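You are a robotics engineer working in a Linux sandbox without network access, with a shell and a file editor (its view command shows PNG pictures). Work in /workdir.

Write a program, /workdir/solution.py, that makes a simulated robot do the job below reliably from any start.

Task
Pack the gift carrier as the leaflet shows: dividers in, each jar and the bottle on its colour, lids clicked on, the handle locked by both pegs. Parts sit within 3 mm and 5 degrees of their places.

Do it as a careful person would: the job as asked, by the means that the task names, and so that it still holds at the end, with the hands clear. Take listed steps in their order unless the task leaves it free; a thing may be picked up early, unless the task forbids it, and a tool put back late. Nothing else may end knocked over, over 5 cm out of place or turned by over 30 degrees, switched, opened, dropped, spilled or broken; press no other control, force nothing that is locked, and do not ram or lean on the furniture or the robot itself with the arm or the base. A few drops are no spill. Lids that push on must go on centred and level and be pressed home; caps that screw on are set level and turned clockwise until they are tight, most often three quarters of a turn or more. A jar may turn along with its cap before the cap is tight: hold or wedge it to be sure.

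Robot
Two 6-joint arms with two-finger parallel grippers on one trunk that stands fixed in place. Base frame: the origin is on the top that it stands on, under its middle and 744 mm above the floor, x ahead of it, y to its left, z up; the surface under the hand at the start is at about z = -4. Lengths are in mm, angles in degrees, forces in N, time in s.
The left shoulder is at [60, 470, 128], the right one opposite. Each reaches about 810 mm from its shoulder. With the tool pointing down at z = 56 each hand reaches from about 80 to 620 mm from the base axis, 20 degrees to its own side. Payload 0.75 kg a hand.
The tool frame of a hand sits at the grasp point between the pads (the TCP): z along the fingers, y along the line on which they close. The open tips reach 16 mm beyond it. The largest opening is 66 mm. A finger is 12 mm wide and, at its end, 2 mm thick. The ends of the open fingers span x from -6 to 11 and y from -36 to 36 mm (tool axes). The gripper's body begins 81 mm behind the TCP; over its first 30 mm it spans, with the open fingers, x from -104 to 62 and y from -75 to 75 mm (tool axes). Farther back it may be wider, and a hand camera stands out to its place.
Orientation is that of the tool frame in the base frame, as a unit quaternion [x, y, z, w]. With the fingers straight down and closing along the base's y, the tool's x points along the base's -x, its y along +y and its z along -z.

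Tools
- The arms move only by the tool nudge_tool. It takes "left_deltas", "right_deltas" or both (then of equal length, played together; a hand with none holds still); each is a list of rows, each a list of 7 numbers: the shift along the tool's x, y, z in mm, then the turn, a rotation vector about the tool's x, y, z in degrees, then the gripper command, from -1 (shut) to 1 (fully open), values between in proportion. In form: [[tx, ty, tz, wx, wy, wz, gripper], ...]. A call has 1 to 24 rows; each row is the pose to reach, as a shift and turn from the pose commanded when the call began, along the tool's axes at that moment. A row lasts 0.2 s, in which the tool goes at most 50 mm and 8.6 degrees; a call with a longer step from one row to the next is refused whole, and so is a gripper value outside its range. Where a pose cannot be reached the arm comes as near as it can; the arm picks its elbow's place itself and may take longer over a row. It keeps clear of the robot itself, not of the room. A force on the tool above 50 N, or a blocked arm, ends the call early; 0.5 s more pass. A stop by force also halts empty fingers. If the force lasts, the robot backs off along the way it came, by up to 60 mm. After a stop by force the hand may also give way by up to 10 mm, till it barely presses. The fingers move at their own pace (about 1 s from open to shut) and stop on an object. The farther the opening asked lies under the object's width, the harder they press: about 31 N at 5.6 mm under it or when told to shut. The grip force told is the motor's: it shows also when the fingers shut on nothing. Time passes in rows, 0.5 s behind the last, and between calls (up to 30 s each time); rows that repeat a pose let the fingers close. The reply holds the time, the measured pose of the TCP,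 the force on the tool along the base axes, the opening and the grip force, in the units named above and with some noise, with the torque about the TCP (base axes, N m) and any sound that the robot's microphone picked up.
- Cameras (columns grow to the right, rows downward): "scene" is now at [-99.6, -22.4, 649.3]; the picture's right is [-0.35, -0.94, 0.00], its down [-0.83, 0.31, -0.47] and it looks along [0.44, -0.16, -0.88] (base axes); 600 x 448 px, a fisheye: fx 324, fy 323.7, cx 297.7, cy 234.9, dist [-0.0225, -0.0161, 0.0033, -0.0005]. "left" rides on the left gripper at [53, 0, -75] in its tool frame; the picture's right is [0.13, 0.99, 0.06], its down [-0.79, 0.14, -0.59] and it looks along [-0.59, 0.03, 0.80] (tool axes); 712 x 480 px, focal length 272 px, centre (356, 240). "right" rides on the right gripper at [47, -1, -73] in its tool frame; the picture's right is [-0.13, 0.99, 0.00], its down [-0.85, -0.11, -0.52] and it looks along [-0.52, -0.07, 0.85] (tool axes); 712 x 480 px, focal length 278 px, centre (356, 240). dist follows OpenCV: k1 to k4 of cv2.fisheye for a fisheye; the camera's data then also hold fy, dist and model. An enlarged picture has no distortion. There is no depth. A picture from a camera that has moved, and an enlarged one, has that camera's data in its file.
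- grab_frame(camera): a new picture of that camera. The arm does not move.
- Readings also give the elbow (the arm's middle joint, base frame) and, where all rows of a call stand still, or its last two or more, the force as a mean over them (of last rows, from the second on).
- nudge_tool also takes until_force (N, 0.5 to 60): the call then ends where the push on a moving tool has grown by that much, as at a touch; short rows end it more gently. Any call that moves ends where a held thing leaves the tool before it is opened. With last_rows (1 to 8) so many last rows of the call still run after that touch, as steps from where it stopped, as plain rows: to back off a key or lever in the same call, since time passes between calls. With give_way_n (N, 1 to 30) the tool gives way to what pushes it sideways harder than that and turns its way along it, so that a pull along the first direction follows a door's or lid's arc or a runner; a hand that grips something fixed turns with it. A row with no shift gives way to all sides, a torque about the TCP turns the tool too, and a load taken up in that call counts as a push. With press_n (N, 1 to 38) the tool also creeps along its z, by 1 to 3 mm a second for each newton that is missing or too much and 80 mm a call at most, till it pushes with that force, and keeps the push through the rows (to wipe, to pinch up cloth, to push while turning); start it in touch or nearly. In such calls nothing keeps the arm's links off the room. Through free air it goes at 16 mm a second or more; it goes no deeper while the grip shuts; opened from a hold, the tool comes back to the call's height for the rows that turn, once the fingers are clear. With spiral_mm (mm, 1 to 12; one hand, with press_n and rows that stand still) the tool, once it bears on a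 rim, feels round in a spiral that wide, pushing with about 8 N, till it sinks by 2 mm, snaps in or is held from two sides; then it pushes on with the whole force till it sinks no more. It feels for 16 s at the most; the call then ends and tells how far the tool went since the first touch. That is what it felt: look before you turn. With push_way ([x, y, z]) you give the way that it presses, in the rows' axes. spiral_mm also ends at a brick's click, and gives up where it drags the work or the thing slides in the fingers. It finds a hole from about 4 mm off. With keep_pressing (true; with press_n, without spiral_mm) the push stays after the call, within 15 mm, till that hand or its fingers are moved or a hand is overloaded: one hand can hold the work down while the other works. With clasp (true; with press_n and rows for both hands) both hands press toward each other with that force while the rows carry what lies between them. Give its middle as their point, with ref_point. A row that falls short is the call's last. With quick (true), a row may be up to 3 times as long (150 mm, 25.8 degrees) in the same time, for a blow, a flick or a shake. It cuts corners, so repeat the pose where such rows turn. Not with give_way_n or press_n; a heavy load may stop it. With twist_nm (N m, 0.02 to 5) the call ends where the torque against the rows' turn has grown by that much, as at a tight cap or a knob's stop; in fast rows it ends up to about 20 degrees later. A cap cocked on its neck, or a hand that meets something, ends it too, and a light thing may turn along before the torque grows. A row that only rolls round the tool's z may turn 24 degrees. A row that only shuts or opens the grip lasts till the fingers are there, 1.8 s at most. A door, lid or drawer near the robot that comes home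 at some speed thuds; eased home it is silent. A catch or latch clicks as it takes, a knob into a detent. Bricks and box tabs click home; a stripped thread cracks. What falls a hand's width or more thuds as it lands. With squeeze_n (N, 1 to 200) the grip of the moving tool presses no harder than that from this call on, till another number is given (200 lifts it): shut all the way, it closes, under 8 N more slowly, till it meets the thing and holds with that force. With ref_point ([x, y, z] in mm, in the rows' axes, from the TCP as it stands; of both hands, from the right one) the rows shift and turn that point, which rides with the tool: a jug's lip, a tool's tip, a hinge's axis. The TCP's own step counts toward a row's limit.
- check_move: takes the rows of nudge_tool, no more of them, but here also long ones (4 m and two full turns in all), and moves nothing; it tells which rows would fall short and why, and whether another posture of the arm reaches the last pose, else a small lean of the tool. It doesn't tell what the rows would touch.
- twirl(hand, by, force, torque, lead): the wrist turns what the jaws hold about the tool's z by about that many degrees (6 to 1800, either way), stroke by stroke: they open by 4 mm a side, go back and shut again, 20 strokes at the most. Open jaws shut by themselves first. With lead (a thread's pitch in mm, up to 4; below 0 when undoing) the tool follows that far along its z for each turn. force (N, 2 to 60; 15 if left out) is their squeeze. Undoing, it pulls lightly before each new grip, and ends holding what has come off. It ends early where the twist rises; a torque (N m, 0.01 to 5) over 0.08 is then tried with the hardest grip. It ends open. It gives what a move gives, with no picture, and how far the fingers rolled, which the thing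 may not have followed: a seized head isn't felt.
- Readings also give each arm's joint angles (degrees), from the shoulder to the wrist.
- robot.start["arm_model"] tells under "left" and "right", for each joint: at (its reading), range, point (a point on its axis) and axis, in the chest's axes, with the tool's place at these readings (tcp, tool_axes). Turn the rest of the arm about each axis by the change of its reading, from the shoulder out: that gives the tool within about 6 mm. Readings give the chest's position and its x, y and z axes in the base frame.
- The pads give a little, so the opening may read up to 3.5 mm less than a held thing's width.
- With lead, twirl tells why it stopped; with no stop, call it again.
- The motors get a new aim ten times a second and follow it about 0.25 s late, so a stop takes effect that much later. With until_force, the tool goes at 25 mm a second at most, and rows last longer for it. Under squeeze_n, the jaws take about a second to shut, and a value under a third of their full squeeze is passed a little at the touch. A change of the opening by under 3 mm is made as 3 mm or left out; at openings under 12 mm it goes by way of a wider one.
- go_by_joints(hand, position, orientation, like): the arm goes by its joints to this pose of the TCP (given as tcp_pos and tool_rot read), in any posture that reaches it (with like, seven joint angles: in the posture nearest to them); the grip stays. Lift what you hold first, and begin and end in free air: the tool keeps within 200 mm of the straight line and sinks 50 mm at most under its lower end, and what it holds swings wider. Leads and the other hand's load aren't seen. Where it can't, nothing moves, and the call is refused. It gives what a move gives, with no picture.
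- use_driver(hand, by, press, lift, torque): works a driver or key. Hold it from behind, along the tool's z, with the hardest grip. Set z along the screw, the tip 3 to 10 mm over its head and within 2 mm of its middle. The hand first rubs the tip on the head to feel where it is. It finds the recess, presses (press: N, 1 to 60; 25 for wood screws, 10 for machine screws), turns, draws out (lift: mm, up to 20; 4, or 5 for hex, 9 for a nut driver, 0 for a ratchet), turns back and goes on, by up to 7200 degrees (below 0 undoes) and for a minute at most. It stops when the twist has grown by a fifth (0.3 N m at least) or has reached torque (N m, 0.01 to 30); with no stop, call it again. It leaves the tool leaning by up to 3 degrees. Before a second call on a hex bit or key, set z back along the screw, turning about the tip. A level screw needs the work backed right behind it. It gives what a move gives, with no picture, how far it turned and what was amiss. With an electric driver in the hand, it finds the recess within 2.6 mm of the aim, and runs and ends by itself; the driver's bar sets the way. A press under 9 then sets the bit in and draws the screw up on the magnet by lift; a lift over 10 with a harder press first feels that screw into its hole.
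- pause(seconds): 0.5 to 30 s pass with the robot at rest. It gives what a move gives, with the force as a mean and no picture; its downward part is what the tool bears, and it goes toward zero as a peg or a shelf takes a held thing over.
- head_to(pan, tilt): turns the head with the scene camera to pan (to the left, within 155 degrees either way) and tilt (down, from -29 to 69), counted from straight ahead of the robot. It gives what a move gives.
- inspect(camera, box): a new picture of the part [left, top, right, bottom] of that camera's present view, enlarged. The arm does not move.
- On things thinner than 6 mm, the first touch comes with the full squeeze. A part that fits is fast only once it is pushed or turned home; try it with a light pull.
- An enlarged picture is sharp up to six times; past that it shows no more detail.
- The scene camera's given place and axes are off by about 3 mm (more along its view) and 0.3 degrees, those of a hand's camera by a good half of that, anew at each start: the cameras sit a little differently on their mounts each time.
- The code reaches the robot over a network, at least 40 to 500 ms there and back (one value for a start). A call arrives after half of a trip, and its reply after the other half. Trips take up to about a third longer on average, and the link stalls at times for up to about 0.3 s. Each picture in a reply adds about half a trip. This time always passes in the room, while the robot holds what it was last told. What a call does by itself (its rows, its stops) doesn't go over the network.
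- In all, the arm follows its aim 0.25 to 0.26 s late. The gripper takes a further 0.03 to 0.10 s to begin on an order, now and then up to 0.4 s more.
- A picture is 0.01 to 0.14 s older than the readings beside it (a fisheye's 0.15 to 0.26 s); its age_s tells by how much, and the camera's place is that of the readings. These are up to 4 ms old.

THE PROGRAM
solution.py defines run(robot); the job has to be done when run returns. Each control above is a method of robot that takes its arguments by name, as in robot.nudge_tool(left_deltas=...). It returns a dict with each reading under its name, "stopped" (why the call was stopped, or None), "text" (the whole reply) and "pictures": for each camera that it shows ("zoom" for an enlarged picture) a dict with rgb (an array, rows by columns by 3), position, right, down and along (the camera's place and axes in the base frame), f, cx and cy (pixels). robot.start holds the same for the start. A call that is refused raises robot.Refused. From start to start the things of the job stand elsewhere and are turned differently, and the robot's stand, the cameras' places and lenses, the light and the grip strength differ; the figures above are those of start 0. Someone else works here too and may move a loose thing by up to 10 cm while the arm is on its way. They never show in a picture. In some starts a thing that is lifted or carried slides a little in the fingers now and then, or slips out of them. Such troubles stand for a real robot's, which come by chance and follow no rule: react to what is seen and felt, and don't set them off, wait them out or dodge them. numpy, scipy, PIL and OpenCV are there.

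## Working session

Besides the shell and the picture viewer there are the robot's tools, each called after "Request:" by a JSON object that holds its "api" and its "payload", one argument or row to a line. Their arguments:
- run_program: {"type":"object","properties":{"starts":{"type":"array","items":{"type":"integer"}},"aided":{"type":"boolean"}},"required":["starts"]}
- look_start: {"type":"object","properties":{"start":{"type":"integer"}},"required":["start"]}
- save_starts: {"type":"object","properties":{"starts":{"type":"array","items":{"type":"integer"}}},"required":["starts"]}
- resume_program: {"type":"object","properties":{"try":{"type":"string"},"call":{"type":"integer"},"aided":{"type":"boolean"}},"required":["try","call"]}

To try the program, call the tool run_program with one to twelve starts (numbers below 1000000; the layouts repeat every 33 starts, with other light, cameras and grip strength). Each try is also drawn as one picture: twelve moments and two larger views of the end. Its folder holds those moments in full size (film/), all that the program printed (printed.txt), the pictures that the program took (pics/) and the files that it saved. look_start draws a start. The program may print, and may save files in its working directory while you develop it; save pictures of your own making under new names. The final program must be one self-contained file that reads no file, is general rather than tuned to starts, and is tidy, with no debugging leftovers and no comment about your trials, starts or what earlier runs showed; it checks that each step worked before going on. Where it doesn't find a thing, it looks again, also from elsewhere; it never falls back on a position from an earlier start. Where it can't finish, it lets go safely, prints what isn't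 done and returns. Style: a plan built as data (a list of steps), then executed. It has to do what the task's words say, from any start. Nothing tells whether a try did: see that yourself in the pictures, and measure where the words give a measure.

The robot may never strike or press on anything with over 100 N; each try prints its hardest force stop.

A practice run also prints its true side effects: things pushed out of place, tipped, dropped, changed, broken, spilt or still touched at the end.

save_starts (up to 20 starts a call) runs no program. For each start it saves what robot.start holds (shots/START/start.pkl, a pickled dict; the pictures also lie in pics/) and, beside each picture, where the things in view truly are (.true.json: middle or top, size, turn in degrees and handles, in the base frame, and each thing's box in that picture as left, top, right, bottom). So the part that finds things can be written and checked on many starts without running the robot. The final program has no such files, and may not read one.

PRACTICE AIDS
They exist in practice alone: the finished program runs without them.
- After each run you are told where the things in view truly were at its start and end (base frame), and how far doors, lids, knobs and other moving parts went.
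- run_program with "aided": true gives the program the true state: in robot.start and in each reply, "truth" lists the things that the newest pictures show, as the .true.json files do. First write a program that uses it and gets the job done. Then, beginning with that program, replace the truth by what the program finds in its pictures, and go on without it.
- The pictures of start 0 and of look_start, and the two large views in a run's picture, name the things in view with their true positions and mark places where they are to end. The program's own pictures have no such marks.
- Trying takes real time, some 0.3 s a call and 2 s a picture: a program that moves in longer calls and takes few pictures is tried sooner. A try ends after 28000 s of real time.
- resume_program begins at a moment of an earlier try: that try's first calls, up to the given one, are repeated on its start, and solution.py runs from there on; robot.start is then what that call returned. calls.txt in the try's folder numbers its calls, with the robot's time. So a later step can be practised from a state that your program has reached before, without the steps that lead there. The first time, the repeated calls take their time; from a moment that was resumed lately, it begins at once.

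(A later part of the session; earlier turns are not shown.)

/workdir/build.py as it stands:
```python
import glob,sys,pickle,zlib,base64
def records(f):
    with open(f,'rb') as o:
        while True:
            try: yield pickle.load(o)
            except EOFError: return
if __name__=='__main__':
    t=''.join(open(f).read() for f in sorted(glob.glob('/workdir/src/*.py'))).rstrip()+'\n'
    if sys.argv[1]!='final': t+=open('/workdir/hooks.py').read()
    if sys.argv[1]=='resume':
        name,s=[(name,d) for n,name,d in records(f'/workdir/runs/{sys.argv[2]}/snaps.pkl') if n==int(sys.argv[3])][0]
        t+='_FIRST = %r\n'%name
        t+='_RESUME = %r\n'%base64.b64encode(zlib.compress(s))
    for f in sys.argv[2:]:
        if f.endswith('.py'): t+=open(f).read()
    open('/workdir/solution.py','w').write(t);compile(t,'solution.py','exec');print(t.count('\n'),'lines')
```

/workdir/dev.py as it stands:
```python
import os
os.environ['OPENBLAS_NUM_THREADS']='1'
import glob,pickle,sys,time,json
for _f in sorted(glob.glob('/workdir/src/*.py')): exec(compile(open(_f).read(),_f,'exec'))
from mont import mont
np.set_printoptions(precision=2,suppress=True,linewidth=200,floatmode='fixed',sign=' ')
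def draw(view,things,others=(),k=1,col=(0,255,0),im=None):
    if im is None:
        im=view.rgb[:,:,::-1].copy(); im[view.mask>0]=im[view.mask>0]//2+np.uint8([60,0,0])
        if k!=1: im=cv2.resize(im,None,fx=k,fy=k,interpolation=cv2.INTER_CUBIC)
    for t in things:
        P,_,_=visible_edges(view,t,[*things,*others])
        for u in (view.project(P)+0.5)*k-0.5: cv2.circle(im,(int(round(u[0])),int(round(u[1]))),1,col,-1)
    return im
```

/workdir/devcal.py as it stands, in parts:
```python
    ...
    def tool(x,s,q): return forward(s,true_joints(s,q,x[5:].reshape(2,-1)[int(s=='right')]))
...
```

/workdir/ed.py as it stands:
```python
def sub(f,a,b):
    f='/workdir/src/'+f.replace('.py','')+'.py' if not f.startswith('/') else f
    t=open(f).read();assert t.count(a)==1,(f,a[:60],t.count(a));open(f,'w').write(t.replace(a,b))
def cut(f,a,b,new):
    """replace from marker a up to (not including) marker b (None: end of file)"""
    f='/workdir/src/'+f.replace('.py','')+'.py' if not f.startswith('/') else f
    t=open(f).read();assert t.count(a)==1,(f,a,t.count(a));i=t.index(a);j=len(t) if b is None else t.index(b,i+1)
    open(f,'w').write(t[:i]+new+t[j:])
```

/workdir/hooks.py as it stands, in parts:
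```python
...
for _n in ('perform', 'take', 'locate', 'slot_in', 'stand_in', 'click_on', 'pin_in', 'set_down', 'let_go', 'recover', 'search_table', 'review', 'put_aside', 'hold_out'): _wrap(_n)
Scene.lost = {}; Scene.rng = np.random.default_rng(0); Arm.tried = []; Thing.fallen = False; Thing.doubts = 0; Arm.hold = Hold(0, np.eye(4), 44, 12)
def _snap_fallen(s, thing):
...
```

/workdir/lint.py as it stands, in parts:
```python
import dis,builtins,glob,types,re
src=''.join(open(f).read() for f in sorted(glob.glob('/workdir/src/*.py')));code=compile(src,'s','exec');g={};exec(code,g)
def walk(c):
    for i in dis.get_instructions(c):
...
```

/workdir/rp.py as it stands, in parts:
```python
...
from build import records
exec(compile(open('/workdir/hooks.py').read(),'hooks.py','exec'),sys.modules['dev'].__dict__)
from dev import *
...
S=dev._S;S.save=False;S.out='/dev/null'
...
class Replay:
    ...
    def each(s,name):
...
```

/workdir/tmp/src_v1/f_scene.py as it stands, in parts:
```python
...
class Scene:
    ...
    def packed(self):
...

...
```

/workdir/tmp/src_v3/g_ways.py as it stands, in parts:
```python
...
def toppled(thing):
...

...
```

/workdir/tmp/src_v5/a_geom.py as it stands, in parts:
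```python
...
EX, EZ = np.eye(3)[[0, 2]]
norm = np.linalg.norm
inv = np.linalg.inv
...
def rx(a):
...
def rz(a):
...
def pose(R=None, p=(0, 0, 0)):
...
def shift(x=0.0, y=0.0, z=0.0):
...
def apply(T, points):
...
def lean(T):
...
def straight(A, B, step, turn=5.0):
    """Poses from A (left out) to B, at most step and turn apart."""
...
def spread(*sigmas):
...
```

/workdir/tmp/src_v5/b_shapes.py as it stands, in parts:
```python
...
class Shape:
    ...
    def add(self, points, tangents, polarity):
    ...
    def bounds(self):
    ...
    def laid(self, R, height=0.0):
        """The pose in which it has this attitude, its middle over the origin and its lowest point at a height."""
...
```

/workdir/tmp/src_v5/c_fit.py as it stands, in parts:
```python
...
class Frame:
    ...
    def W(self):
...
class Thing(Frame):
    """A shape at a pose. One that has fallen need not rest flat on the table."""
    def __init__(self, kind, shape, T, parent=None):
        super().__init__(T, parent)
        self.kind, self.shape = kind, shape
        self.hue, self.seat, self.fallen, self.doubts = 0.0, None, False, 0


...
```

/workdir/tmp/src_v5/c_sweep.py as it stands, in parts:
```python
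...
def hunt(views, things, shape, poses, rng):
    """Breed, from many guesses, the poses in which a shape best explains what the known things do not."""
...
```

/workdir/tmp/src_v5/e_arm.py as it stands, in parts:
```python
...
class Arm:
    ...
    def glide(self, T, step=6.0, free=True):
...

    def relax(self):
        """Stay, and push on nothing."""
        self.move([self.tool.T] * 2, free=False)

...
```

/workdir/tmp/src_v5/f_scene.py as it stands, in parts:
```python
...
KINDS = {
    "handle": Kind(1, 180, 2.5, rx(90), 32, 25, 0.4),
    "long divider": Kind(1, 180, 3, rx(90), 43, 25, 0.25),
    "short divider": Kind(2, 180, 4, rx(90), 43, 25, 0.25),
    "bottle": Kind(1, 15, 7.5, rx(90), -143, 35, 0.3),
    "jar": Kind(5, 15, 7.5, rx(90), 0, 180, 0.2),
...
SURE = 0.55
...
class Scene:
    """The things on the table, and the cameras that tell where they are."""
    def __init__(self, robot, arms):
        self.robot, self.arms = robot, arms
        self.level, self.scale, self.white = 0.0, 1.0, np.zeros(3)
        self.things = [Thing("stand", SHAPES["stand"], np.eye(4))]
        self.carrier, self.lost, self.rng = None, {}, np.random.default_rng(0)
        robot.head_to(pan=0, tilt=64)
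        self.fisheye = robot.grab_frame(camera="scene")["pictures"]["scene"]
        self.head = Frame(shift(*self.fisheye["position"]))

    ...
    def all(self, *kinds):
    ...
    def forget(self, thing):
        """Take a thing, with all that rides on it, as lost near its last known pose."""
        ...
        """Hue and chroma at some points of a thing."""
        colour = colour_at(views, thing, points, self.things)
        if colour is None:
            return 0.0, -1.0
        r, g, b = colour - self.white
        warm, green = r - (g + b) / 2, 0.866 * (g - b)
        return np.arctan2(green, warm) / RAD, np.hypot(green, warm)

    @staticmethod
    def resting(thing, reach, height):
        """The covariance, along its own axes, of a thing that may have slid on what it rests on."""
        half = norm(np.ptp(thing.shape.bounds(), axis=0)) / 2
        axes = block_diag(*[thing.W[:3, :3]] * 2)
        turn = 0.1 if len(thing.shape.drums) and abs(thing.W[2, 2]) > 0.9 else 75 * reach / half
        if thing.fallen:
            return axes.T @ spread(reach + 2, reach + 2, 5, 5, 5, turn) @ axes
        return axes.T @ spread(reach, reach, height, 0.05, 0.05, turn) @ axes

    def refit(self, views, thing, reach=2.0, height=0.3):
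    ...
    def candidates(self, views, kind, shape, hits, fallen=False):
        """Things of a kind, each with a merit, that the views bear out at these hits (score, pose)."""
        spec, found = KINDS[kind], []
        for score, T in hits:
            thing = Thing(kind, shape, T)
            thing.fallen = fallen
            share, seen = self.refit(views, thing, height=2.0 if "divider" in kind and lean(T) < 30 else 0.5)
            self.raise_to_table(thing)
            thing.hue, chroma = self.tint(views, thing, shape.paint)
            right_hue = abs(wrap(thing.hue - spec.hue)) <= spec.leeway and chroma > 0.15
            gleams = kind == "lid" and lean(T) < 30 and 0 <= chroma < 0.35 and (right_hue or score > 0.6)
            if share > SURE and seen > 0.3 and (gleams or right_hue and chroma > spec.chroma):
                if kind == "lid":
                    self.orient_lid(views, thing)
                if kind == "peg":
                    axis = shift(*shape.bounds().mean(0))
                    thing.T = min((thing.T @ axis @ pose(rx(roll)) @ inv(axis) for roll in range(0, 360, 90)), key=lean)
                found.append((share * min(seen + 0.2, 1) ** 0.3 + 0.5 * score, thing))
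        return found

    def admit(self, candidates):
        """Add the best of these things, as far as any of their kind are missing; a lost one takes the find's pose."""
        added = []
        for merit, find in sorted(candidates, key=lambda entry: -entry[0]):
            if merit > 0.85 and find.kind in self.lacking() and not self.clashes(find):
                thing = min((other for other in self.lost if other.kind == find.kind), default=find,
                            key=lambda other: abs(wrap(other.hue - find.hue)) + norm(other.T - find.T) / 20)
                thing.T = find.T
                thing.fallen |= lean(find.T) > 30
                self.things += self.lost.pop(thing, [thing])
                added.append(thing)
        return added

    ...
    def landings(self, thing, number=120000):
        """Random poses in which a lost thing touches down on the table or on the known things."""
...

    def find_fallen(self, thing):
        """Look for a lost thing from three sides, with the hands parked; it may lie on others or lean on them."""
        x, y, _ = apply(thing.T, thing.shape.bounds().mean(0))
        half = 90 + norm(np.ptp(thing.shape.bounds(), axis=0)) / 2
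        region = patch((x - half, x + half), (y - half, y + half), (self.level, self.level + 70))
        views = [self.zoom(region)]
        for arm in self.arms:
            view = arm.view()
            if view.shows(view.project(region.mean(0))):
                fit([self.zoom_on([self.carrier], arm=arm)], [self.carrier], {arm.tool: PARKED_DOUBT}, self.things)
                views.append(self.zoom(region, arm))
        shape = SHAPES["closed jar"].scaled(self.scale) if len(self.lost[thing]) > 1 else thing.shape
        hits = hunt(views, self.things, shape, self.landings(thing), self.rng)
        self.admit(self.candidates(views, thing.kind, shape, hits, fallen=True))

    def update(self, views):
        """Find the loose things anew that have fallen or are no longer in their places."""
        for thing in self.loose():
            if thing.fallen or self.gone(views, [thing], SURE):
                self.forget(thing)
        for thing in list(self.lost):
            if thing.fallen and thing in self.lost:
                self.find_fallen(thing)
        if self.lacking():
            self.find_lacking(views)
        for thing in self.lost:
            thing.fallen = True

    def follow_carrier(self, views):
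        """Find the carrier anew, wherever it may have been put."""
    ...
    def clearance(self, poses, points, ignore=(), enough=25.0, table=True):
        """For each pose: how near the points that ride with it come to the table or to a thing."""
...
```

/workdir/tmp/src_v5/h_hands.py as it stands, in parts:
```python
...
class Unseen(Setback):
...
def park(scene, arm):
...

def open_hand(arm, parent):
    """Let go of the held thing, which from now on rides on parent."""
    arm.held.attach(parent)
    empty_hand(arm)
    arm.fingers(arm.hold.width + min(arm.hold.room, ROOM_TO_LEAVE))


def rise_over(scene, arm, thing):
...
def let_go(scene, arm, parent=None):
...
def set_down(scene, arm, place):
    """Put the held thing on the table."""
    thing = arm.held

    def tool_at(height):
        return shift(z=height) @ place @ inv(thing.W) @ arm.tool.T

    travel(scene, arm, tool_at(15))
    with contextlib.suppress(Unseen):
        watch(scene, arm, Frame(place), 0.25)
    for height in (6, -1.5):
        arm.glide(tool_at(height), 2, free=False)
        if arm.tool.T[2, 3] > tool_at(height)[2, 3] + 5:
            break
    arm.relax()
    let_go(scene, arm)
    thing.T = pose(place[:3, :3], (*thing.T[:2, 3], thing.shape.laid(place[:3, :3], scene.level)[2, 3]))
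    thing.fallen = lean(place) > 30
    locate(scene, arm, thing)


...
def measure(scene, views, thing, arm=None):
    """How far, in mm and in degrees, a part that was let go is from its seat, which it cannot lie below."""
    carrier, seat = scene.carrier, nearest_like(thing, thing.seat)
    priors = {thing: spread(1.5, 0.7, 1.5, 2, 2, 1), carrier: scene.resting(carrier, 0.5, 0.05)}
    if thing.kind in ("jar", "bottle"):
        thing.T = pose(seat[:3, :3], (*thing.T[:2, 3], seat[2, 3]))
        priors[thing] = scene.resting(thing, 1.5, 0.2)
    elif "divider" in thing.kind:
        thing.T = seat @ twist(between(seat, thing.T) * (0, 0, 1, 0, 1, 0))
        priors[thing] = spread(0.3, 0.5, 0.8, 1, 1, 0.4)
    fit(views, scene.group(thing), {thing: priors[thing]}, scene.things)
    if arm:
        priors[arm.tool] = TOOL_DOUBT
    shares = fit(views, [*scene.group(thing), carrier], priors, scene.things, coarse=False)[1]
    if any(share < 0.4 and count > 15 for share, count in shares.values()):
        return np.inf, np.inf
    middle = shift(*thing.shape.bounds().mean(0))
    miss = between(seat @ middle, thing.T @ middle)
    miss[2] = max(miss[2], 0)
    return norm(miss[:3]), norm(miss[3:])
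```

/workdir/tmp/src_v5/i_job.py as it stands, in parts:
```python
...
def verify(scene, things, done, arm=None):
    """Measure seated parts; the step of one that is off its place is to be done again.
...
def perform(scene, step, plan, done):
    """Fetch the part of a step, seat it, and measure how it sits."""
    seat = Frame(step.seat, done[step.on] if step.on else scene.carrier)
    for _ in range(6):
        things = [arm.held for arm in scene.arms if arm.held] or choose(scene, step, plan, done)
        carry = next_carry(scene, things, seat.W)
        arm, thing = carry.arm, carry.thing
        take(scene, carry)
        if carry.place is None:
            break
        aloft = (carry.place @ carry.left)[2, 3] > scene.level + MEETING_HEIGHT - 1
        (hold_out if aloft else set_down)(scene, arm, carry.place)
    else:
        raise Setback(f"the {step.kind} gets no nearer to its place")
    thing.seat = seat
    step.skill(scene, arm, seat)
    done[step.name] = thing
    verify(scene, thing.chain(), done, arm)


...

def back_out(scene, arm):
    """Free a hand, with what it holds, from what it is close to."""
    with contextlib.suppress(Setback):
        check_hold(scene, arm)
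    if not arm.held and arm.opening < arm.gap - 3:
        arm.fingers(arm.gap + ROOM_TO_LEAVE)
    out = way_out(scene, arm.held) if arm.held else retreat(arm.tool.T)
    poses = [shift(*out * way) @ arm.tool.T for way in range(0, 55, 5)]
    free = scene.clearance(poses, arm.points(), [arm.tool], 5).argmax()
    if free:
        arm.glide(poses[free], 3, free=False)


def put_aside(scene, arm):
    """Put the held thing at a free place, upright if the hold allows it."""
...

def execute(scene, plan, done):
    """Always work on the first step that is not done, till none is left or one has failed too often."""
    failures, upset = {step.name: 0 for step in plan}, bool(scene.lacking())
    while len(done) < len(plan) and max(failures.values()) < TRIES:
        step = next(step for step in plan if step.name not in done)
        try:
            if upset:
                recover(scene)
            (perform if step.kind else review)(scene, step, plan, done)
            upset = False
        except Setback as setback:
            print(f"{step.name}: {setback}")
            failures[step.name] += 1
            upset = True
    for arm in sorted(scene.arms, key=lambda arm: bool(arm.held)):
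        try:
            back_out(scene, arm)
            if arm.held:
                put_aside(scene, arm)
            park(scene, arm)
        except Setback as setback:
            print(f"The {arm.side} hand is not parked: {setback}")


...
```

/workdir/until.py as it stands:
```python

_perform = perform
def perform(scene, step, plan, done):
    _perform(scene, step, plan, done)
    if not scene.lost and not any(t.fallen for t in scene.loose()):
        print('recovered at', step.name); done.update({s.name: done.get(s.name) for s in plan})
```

```bash
cd /workdir && cat > e70.py <<'E'
from ed import *
sub('f_scene','''        self.carrier, self.lost, self.rng = None, {}, np.random.default_rng(0)
''','''        self.carrier, self.lost, self.shaken, self.rng = None, {}, False, np.random.default_rng(0)
''')
sub('f_scene','''    @staticmethod
    def resting(thing, reach, height):
''','''    def alone(self, shape, T, ignore=()):
        """Whether a shape at this pose has nothing but the table to rest on."""
        return self.clearance([T], shape.points, ignore, table=False)[0] > 8

    def resting(self, thing, reach, height):
''')
sub('f_scene','''        if thing.fallen:
            return axes.T @ spread(reach + 2, reach + 2, 5, 5, 5, turn) @ axes
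''','''        if thing.fallen:
            rocking = 0.7 if self.alone(thing.shape, thing.W, [thing]) else 5
            return axes.T @ spread(reach + 2, reach + 2, *[rocking] * 3, turn) @ axes
''')
sub('f_scene','''            if share > SURE and seen > 0.3 and (gleams or right_hue and chroma > spec.chroma):
''','''            vivid = chroma > spec.chroma * (1 if lean(T) < 30 else 0.7)
            if share > SURE and seen > 0.3 and (gleams or right_hue and vivid):
''')
sub('f_scene','''                if kind == "peg":
                    axis = shift(*shape.bounds().mean(0))
                    thing.T = min((thing.T @ axis @ pose(rx(roll)) @ inv(axis) for roll in range(0, 360, 90)), key=lean)
''','')
sub('f_scene','''    def admit(self, candidates):''','''    def admit(self, candidates, least=0.85):''')
sub('f_scene','''merit > 0.85 and''','''merit > least and''')
sub('f_scene','''    def find_fallen(self, thing):''','''    def readings(self, kind, shape, score, T):
        """The ways in which a hit may be meant: a peg is the same on its four sides, a jar much the same
        from both ends, and what has nothing to lean on is likely to lie flat."""
        spec, middle = KINDS[kind], shift(*shape.bounds().mean(0))
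        rolls = [T @ middle @ pose(rx(roll)) @ inv(middle) for roll in range(0, 360, 90)]
        for T in {"peg": [min(rolls, key=lean)], "jar": rolls[::2]}.get(kind, [T]):
            alone = self.alone(shape, T)
            yield score - 0.3 * alone, T
            if alone:
                ups = [EZ, -EZ, *(rz(a) @ spec.toppled[2] for a in range(0, 360, spec.period))]
                R = Rotation.align_vectors([EZ], [T[:3, :3] @ max(ups, key=T[2, :3].dot)])[0].as_matrix() @ T[:3, :3]
                yield score, shift(*(T @ middle)[:2, 3]) @ shape.laid(R, self.level)

    def find_fallen(self, thing):''')
sub('f_scene','''        hits = hunt(views, self.things, shape, self.landings(thing), self.rng)
        self.admit(self.candidates(views, thing.kind, shape, hits, fallen=True))
''','''        hits = [(score, T) for hit in hunt(views, self.things, shape, self.landings(thing), self.rng)
                for score, T in self.readings(thing.kind, shape, *hit) if lean(T) < 150 or thing.kind != "jar"]
        self.admit(self.candidates(views, thing.kind, shape, hits, fallen=True), max(0.85 - 0.04 * thing.sought, 0.77))
        thing.sought = (thing.sought + 1) * (thing in self.lost)
''')
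sub('c_fit','''self.hue, self.seat, self.fallen, self.doubts = 0.0, None, False, 0''','''self.hue, self.seat, self.fallen, self.doubts, self.sought = 0.0, None, False, 0, 0''')
sub('h_hands','''        thing.fallen = True
        scene.forget(thing)
''','''        thing.fallen = scene.shaken = True
        scene.forget(thing)
''')
sub('h_hands','''    open_hand(arm, parent)
    rise_over(scene, arm, thing)
''','''    open_hand(arm, parent)
    if not arm.hold.seats:
        arm.glide(arm.tool.T @ shift(z=-35), free=False)
    rise_over(scene, arm, thing)
''')
sub('h_hands','''scene.resting(thing, 1.5, 0.2)''','''scene.resting(thing, 2.5 if scene.shaken else 1.5, 0.2)''')
sub('i_job','''    """Fetch the part of a step, seat it, and measure how it sits."""''','''    """Fetch the part of a step, seat it, and measure how it sits. A fall may have shifted what is packed."""''')
sub('i_job','''    thing.seat = seat
''','''    if scene.shaken:
        verify(scene, scene.all("jar", "bottle"), done, arm)
        scene.shaken = bool(scene.lost)
    thing.seat = seat
''')
sub('i_job','''            upset = False
''','''            upset = bool(scene.lost)
''')
sub('/workdir/hooks.py','Scene.lost = {};','Scene.shaken = False; Thing.sought = 0; Scene.lost = {};')
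E
python3 e70.py; python3 lint.py; cat > t72.py <<'E'
# all first find_fallen calls of runs: compare with truth
from rp import *
for run in sys.argv[1:]:
    r=Replay(run);seen=set()
    for n,(scene,thing) in r.each('find_fallen'):
        key=(thing.kind,*thing.T[:2,3].round(-1))
        if key in seen: continue
        seen.add(key);c=scene.carrier.W[:3,3]
        try: scene.find_fallen(thing)
        except Diverged: print('div');continue
        T=[t for m in range(n-8,S.n+1) for t in r.R[m][2].get('truth') or []]
        off=[np.array(t['centre'])-c for t in T if 'carrier' in t['name']][-1]*(1,1,0)
        name={'jar':' jar','bottle':'bottle','lid':'lid','peg':'peg','handle':'handle'}.get(thing.kind,thing.kind)
        m=apply(thing.W,thing.shape.bounds().mean(0))+off
        t=min((t for t in T if t['name'].endswith(name)),key=lambda t:norm(m-t['centre']),default=None)
        bad=thing in scene.lost or t is None or norm(m-t['centre'])>4.5 or abs(lean(thing.W)-t['tilt'])>8 and thing.kind!='peg'
        print(run[-2:],n,thing.kind,*(['NOT FOUND' if thing in scene.lost else 'BAD',m.round(),round(lean(thing.W)),t and (t['centre'],t['tilt'])] if bad else ['ok']),end='\n' if bad else '; ',flush=True)
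E
(./py t72.py $(cd runs; ls -d 036_*) > tmp/a.txt 2>&1 &  ./py t72.py $(cd runs; ls -d 031_*) > tmp/b.txt 2>&1; wait); cat tmp/a.txt; echo; cat tmp/b.txt
```

```text
35 67 long divider ok; 36 70 long divider ok; 36 176 short divider ok; 36 374 short divider ok; 37 102 short divider ok; 37 327 jar ok; 37 525 lid ok; 40 68 long divider ok; 40 145 short divider ok; 40 425 jar ok; 40 654 lid BAD [362.00 -47.00  -2.00] 0 ([286.0, -59.0, 54.0], 0)
42 71 long divider ok; 42 93 long divider ok; 42 352 jar BAD [ 443.00 -334.00   24.00] 0 ([446.0, -331.0, 25.0], 0)
42 367 jar BAD [ 443.00 -334.00   24.00] 0 ([446.0, -331.0, 25.0], 0)
42 382 jar BAD [ 443.00 -334.00   24.00] 0 ([446.0, -331.0, 25.0], 0)
42 576 bottle ok; 43 208 jar ok; 43 321 jar NOT FOUND [ 275.00 -268.00   98.00] 1 ([183.0, -311.0, 12.0], 90)
43 407 lid BAD [ 396.00 -171.00   -2.00] 1 ([115.0, -108.0, -2.0], 0)
43 424 lid BAD [ 408.00 -113.00   -2.00] 0 ([115.0, -108.0, -2.0], 0)
43 672 handle ok; 47 71 long divider ok; 47 213 jar ok; 47 308 jar ok; 47 505 lid ok; 47 684 handle ok; 47 756 peg ok; 49 345 bottle ok; 49 459 lid ok; 50 71 long divider ok; 50 468 lid NOT FOUND [237.00 -57.00 108.00] 0 ([227.0, -86.0, 64.0], 0)
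50 648 lid NOT FOUND [ 128.00  215.00   15.00] 90 ([225.0, -21.0, 64.0], 0)
51 326 bottle ok; Traceback (most recent call last):
  File "/workdir/t72.py", line 12, in <module>
    off=[np.array(t['centre'])-c for t in T if 'carrier' in t['name']][-1]*(1,1,0)
        ~~~~~~~~~~~~~~~~~~~~~~~~~~~~~~~~~~~~~~~~~~~~~~~~~~~~~~~~~~~~~~^^^^
IndexError: list index out of range

33 100 short divider ok; 33 204 jar ok; 33 371 bottle ok; 33 597 handle ok; 34 137 short divider ok; 34 330 jar ok; 34 419 bottle ok; 34 511 lid ok; 34 694 handle ok; 34 787 peg ok; 38 70 handle ok; 38 121 short divider ok; 38 126 handle ok; 38 207 handle ok; 38 284 jar ok; 38 333 handle ok; 39 68 long divider ok; 39 232 jar ok; 39 378 bottle ok; 39 617 handle ok; 41 108 short divider ok; 41 371 bottle ok; 43 70 long divider ok; 44 145 short divider ok; 44 371 bottle ok; 44 522 lid BAD [ 273.00  132.00   57.00] 0 ([258.0, 76.0, 55.0], 0)
44 667 handle ok; 45 69 long divider ok; 45 145 short divider ok; 45 394 bottle ok; 45 682 handle ok; 45 739 peg ok; 45 806 peg ok; 46 68 handle ok; 46 137 short divider ok; 46 142 handle ok; 46 443 lid ok; 46 615 handle ok; 48 134 short divider ok; 48 267 jar ok; 48 476 lid ok; 48 624 handle ok; 
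```

```bash
cd /workdir && python3 build.py resume 036_start50 459 until.py
```

```text
2502 lines
```

Request:
{"api": "resume_program", "payload": {
  "try": "036_start50",
  "call": 459,
  "aided": true
}}

```text
start 50: the program ran to its end; ended at 922 s after 119 calls; force stops 0; side effects: none; picture: runs/037_start50/film.png
truly, at the start (base frame, mm): gift carrier middle [256.0, -20.0, 14.0], turned -87.0 degrees; long divider middle [222.0, 212.0, 13.0], turned 72.0 degrees; short divider middle [182.0, 225.0, 13.0], turned 72.0 degrees; short divider middle [141.0, 238.0, 13.0], turned 72.0 degrees; star anise jar middle [451.0, -394.0, 23.0], turned -56.0 degrees; cinnamon jar middle [255.0, -360.0, 23.0], turned -102.0 degrees; clove jar middle [281.0, -263.0, 23.0], turned -80.0 degrees; cardamom jar middle [313.0, -173.0, 23.0], turned 54.0 degrees; coriander jar middle [413.0, -146.0, 23.0], turned -46.0 degrees; fish sauce bottle middle [432.0, -257.0, 41.0], turned 165.0 degrees; carrying handle middle [400.0, 191.0, 58.0], turned -109.0 degrees; locking peg middle [120.0, 351.0, -1.0], turned -67.0 degrees; locking peg middle [297.0, 369.0, -1.0], turned 116.0 degrees; jar lid middle [108.0, -2.0, -1.0], turned 96.0 degrees; jar lid middle [208.0, -245.0, -1.0], turned 81.0 degrees; jar lid middle [78.0, -335.0, -1.0], turned -39.0 degrees
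truly, at the end (base frame, mm): gift carrier middle [256.0, -20.0, 14.0], turned -87.0 degrees; long divider middle [257.0, -20.0, 19.0], turned 93.0 degrees; short divider middle [259.0, -52.0, 19.0], turned -177.0 degrees; short divider middle [255.0, 12.0, 19.0], turned -177.0 degrees; star anise jar middle [220.0, 42.0, 34.0], turned -15.0 degrees; cinnamon jar middle [224.0, -21.0, 34.0], turned -76.0 degrees; clove jar middle [227.0, -86.0, 34.0], turned -69.0 degrees; cardamom jar middle [285.0, 45.0, 34.0], turned 17.0 degrees; coriander jar middle [292.0, -82.0, 34.0], turned -56.0 degrees; fish sauce bottle middle [289.0, -18.0, 51.0], turned -169.0 degrees; carrying handle middle [400.0, 191.0, 58.0], turned -109.0 degrees; locking peg middle [120.0, 351.0, -1.0], turned -67.0 degrees; locking peg middle [297.0, 369.0, -1.0], turned 116.0 degrees; jar lid middle [108.0, -2.0, -1.0], turned 96.0 degrees; jar lid middle [227.0, -86.0, 64.0], turned 68.0 degrees; jar lid middle [78.0, -335.0, -1.0], turned -39.0 degrees
lid 2: jar 4 is 4.7 mm and 0.0 degrees off its place
recovered at jar 4
calls 119 cpu 18
```

```bash
cd /workdir && python3 build.py resume 036_start35 $(grep '>recover' runs/036_start35/log.txt | head -1 | awk '{print $1}') until.py
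```

```text
2502 lines
```

```bash
cd /workdir && for r in 35 36 47 52; do echo $r $(grep 'SETBACK released' runs/036_start$r/log.txt | awk '{print $1}'); done
```

```text
35 58
36 61 167
47 62 204 496 675 747
52 179 378 888
```

Request:
{"api": "resume_program", "payload": {
  "try": "036_start35",
  "call": 58,
  "aided": true
}}

```text
start 35: the program ran to its end; ended at 230 s after 86 calls; force stops 0; side effects: none; picture: runs/038_start35/film.png
truly, at the start (base frame, mm): gift carrier middle [204.0, -13.0, 20.0], turned -90.0 degrees; long divider middle [230.0, 261.0, 18.0], turned 80.0 degrees; short divider middle [188.0, 268.0, 18.0], turned 80.0 degrees; short divider middle [120.0, 284.0, 14.0], turned 81.0 degrees; star anise jar middle [327.0, -330.0, 29.0], turned -99.0 degrees; cinnamon jar middle [220.0, -179.0, 29.0], turned -167.0 degrees; clove jar middle [171.0, -360.0, 29.0], turned -109.0 degrees; cardamom jar middle [300.0, -260.0, 29.0], turned -100.0 degrees; coriander jar middle [238.0, -250.0, 29.0], turned 45.0 degrees; fish sauce bottle middle [297.0, -191.0, 46.0], turned -114.0 degrees; carrying handle middle [349.0, 116.0, 63.0], turned -95.0 degrees; locking peg middle [8.0, -148.0, 5.0], turned -156.0 degrees; locking peg middle [287.0, 309.0, 5.0], turned 84.0 degrees; jar lid middle [0.0, 343.0, 4.0], turned 117.0 degrees; jar lid middle [75.0, -238.0, 4.0], turned -100.0 degrees; jar lid middle [-74.0, -262.0, 4.0], turned -176.0 degrees
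truly, at the end (base frame, mm): gift carrier middle [204.0, -13.0, 20.0], turned -90.0 degrees; long divider middle [204.0, -14.0, 25.0], turned -90.0 degrees; short divider middle [187.0, 269.0, 18.0], turned 80.0 degrees; short divider middle [120.0, 284.0, 14.0], turned 81.0 degrees; star anise jar middle [327.0, -330.0, 29.0], turned -99.0 degrees; cinnamon jar middle [220.0, -179.0, 29.0], turned -167.0 degrees; clove jar middle [171.0, -360.0, 29.0], turned -109.0 degrees; cardamom jar middle [300.0, -260.0, 29.0], turned -100.0 degrees; coriander jar middle [238.0, -250.0, 29.0], turned 45.0 degrees; fish sauce bottle middle [297.0, -191.0, 46.0], turned -114.0 degrees; carrying handle middle [349.0, 116.0, 63.0], turned -95.0 degrees; locking peg middle [8.0, -148.0, 5.0], turned -156.0 degrees; locking peg middle [287.0, 309.0, 5.0], turned 84.0 degrees; jar lid middle [0.0, 343.0, 4.0], turned 117.0 degrees; jar lid middle [75.0, -238.0, 4.0], turned -100.0 degrees; jar lid middle [-74.0, -262.0, 4.0], turned -176.0 degrees
recovered at long divider
calls 86 cpu 15
```

```bash
cd /workdir && python3 build.py resume 036_start36 167 until.py
```

```text
2502 lines
```

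Request:
{"api": "resume_program", "payload": {
  "try": "036_start36",
  "call": 167,
  "aided": true
}}

```text
start 36: the program ran to its end; ended at 385 s after 83 calls; force stops 0; side effects: none; picture: runs/039_start36/film.png
truly, at the start (base frame, mm): gift carrier middle [219.0, 52.0, 18.0], turned -99.0 degrees; long divider middle [219.0, 261.0, 17.0], turned 71.0 degrees; short divider middle [184.0, 273.0, 17.0], turned 71.0 degrees; short divider middle [149.0, 285.0, 17.0], turned 71.0 degrees; star anise jar middle [232.0, -289.0, 26.0], turned 19.0 degrees; cinnamon jar middle [413.0, -235.0, 26.0], turned -88.0 degrees; cardamom jar middle [404.0, -305.0, 26.0], turned -67.0 degrees; clove jar middle [270.0, -183.0, 26.0], turned -109.0 degrees; coriander jar middle [358.0, -133.0, 26.0], turned 169.0 degrees; fish sauce bottle middle [365.0, -395.0, 41.0], turned 129.0 degrees; carrying handle middle [406.0, 67.0, 56.0], turned -103.0 degrees; locking peg middle [96.0, -189.0, 5.0], turned -65.0 degrees; jar lid middle [173.0, -135.0, 5.0], turned 90.0 degrees; jar lid middle [315.0, 293.0, 5.0], turned -123.0 degrees; jar lid middle [64.0, -233.0, 5.0], turned 69.0 degrees; jar lid middle [391.0, -76.0, 5.0], turned 69.0 degrees
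truly, at the end (base frame, mm): gift carrier middle [219.0, 49.0, 18.0], turned -99.0 degrees; long divider middle [219.0, 49.0, 22.0], turned -99.0 degrees; short divider middle [224.0, 76.0, 22.0], turned 171.0 degrees; short divider middle [216.0, 21.0, 22.0], turned -9.0 degrees; star anise jar middle [232.0, -289.0, 26.0], turned 19.0 degrees; cinnamon jar middle [413.0, -235.0, 26.0], turned -88.0 degrees; cardamom jar middle [404.0, -305.0, 26.0], turned -67.0 degrees; clove jar middle [270.0, -183.0, 26.0], turned -109.0 degrees; coriander jar middle [358.0, -133.0, 26.0], turned 169.0 degrees; fish sauce bottle middle [365.0, -395.0, 41.0], turned 129.0 degrees; carrying handle middle [406.0, 67.0, 56.0], turned -103.0 degrees; locking peg middle [96.0, -189.0, 5.0], turned -65.0 degrees; locking peg middle [458.0, -15.0, 5.0], turned 89.0 degrees; jar lid middle [173.0, -135.0, 5.0], turned 90.0 degrees; jar lid middle [315.0, 293.0, 5.0], turned -123.0 degrees; jar lid middle [64.0, -233.0, 5.0], turned 69.0 degrees
short divider 2: the short divider is not where it was seen
recovered at short divider 2
calls 83 cpu 16
```

```bash
cd /workdir && python3 build.py resume 036_start52 888 until.py
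```

```text
2502 lines
```

Request:
{"api": "resume_program", "payload": {
  "try": "036_start52",
  "call": 888,
  "aided": true
}}

```text
start 52: the program ran to its end; ended at 1059 s after 67 calls; force stops 0; side effects: none; picture: runs/040_start52/film.png
truly, at the start (base frame, mm): gift carrier middle [205.0, -24.0, 17.0], turned 83.0 degrees; long divider middle [199.0, 261.0, 16.0], turned 142.0 degrees; short divider middle [173.0, 228.0, 16.0], turned 142.0 degrees; short divider middle [146.0, 195.0, 16.0], turned 142.0 degrees; star anise jar middle [408.0, -164.0, 26.0], turned -75.0 degrees; cinnamon jar middle [271.0, -176.0, 26.0], turned -88.0 degrees; clove jar middle [289.0, -275.0, 26.0], turned 110.0 degrees; cardamom jar middle [404.0, -319.0, 26.0], turned -76.0 degrees; coriander jar middle [246.0, -390.0, 26.0], turned -69.0 degrees; fish sauce bottle middle [341.0, -156.0, 43.0], turned -38.0 degrees; carrying handle middle [322.0, 203.0, 60.0], turned -82.0 degrees; locking peg middle [46.0, 314.0, 2.0], turned 22.0 degrees; locking peg middle [110.0, -309.0, 2.0], turned -177.0 degrees; jar lid middle [72.0, -204.0, 2.0], turned -75.0 degrees; jar lid middle [148.0, -254.0, 2.0], turned -112.0 degrees; jar lid middle [365.0, 378.0, 2.0], turned 17.0 degrees
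truly, at the end (base frame, mm): gift carrier middle [205.0, -26.0, 17.0], turned 83.0 degrees; long divider middle [205.0, -26.0, 22.0], turned 83.0 degrees; short divider middle [201.0, -58.0, 22.0], turned 173.0 degrees; short divider middle [208.0, 6.0, 22.0], turned 173.0 degrees; star anise jar middle [229.0, -92.0, 37.0], turned -64.0 degrees; cinnamon jar middle [236.0, -31.0, 37.0], turned -106.0 degrees; clove jar middle [244.0, 33.0, 37.0], turned 118.0 degrees; cardamom jar middle [164.0, -86.0, 37.0], turned -84.0 degrees; coriander jar middle [180.0, 41.0, 37.0], turned -91.0 degrees; fish sauce bottle middle [173.0, -22.0, 54.0], turned 81.0 degrees; carrying handle middle [205.0, -26.0, 69.0], turned -97.0 degrees; locking peg middle [46.0, 314.0, 2.0], turned 22.0 degrees; locking peg middle [110.0, -309.0, 2.0], turned -177.0 degrees; jar lid middle [229.0, -92.0, 67.0], turned -113.0 degrees; jar lid middle [236.0, -31.0, 67.0], turned -132.0 degrees; jar lid middle [180.0, 41.0, 67.0], turned -118.0 degrees
recovered at handle
calls 67 cpu 6
```

```bash
cd /workdir && grep -n 'def straight' -A8 src/a_geom.py && cat > e71.py <<'E'
from ed import *
sub('h_hands','''    for height in (6, -1.5):
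        arm.glide(tool_at(height), 2, free=False)
        if arm.tool.T[2, 3] > tool_at(height)[2, 3] + 5:
            break
    arm.relax()
''','''    arm.lower(tool_at(-1.5))
''')
sub('e_arm','''    def relax(self):''','''    def lower(self, T):
        """Sink to a pose in short strokes, or till something bears the hand up."""
        for stage in straight(self.tool.T, T, 10):
            self.glide(stage, 2, free=False)
            if self.tool.T[2, 3] > stage[2, 3] + 5:
                break
        self.relax()

    def relax(self):''')
sub('i_job','''def execute(scene''','''def withdraw(scene, arm):
    """Leave a hand empty and out of the way; what cannot be put aside is set down where it is."""
    with contextlib.suppress(Setback):
        back_out(scene, arm)
        if arm.held:
            put_aside(scene, arm)
    if arm.held:
        arm.lower(shift(z=scene.level - arm.tool.T[2, 3]) @ arm.tool.T)
        let_go(scene, arm)
    park(scene, arm)


def execute(scene''')
sub('i_job','''            back_out(scene, arm)
            if arm.held:
                put_aside(scene, arm)
            park(scene, arm)
''','''            withdraw(scene, arm)
''')
E
python3 e71.py; python3 lint.py; rm -rf tmp/src_v5; cp -r src tmp/src_v5; python3 build.py dev
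```

```text
93:def straight(A, B, step, turn=5.0):
94-    """Poses from A (left out) to B, at most step and turn apart."""
95-    way = between(A, B)
96-    n = int(max(norm(way[:3]) / step, norm(way[3:]) / turn)) + 1
97-    return [A @ twist(way * (i + 1) / n) for i in range(n)]
98-
99-
100-def spread(*sigmas):
101-    return np.diag(np.square(sigmas).astype(float) + 1e-8)
2507 lines
```

```bash
cd /workdir && ls && wc -l src/*.py && python3 build.py dev && ./py lint.py; ls -d runs* tries* 2>/dev/null | head
```

```text
build.py
chk.py
dev.py
devcal.py
drops.py
e61.py
e62.py
e63.py
e64.py
e65.py
e66.py
e67.py
e68.py
e69.py
e70.py
e71.py
ed.py
exp
hooks.py
kin.py
lg.py
lint.py
mont.py
off.py
pics
pics.py
plot.py
py
refine.py
rp.py
runs
shots
solution.py
src
stack.py
start0
stats.py
stop.py
t1.py
t10.py
t11.py
t12.py
t13.py
t14.py
t15.py
t16.py
t17.py
t18.py
t19.py
t2.py
t20.py
t21.py
t22.py
t23.py
t24.py
t25.py
t26.py
t27.py
t28.py
t29.py
t3.py
t30.py
t31.py
t32.py
t33.py
t34.py
t35.py
t36.py
t37.py
t38.py
t39.py
t4.py
t40.py
t41.py
t42.py
t43.py
t44.py
t45.py
t46.py
t47.py
t48.py
t49.py
t5.py
t50.py
t51.py
t6.py
t60.py
t61.py
t62.py
t63.py
t64.py
t65.py
t66.py
t67.py
t68.py
t69.py
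t7.py
t70.py
t71.py
t72.py
t8.py
t9.py
tmp
tr.py
tru.py
until.py
util.py
   103 src/a_geom.py
   306 src/b_shapes.py
   219 src/c_fit.py
   153 src/c_sweep.py
   120 src/d_kin.py
   177 src/e_arm.py
   393 src/f_scene.py
   285 src/g_ways.py
   412 src/h_hands.py
   211 src/i_job.py
  2379 total
2507 lines
runs
```

```bash
cd /workdir && cat chk.py && cat build.py
```

```text
# summary of runs: setbacks, final measures, true errors if aided
import sys,re,numpy as np
from build import records
for run in sys.argv[1:]:
    L=open(f'runs/{run}/log.txt').read().split('\n')
    M=[(int(m[1]),m[2],float(m[3]),float(m[4])) for l in L if (m:=re.match(r' *(\d+).*MEASURED ([a-z ]+) (\S+) (\S+) \[',l))]
    if not M: print(run,'nothing');continue
    last=M[-1][0];R={n:r for n,name,k,r in records(f'runs/{run}/replies.pkl')}
    T={}
    for n in range(last-2,last+1):
        for t in R[n].get('truth') or []: T[tuple(t['centre'])]=t
    s=''
    c=[t for t in T.values() if t['name']=='gift carrier']
    if c:
        c=c[0];k=c['size'][0]/238;ins=[t for t in T.values() if np.hypot(*(np.array(t['centre'])-c['centre'])[:2])<135*k]
        P=[t['centre'][:2] for t in ins if 'peg' in t['name']];a=np.radians(c['yaw']);o=np.array(c['centre'][:2])
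        if len(P)==2: d=np.subtract(*P);a=np.arctan2(d[1],d[0]);o=(o+np.mean(P,0))/2
        Rm=np.array([[np.cos(a),np.sin(a)],[-np.sin(a),np.cos(a)]])
        e=[min(np.hypot(*(Rm@(t['centre'][:2]-o)-np.array([x,y])*k)) for x in(-60,0,60) for y in(-30,30)) for t in ins if t['name'].endswith(('jar','bottle'))]
        s='| true jars '+' '.join('%.1f'%x for x in e)+' tilts '+' '.join(t['name'].split()[-1][0]+str(t['tilt']) for t in ins if t['tilt'])
    print(run,'div',' '.join('%.1f'%m[2] for m in M if 'div' in m[1]),'end',' '.join(m[1][0]+'%.1f'%m[2]+('/%.0f'%m[3] if m[3]>1 else '') for m in M if m[0]==last),s,'snaps',sum('snap' in l for l in L),'watches',sum('>watch' in l for l in L))
import glob,sys,pickle,zlib,base64
def records(f):
    with open(f,'rb') as o:
        while True:
            try: yield pickle.load(o)
            except EOFError: return
if __name__=='__main__':
    t=''.join(open(f).read() for f in sorted(glob.glob('/workdir/src/*.py'))).rstrip()+'\n'
    if sys.argv[1]!='final': t+=open('/workdir/hooks.py').read()
    if sys.argv[1]=='resume':
        name,s=[(name,d) for n,name,d in records(f'/workdir/runs/{sys.argv[2]}/snaps.pkl') if n==int(sys.argv[3])][0]
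        t+='_FIRST = %r\n'%name
        t+='_RESUME = %r\n'%base64.b64encode(zlib.compress(s))
    for f in sys.argv[2:]:
        if f.endswith('.py'): t+=open(f).read()
    open('/workdir/solution.py','w').write(t);compile(t,'solution.py','exec');print(t.count('\n'),'lines')
```

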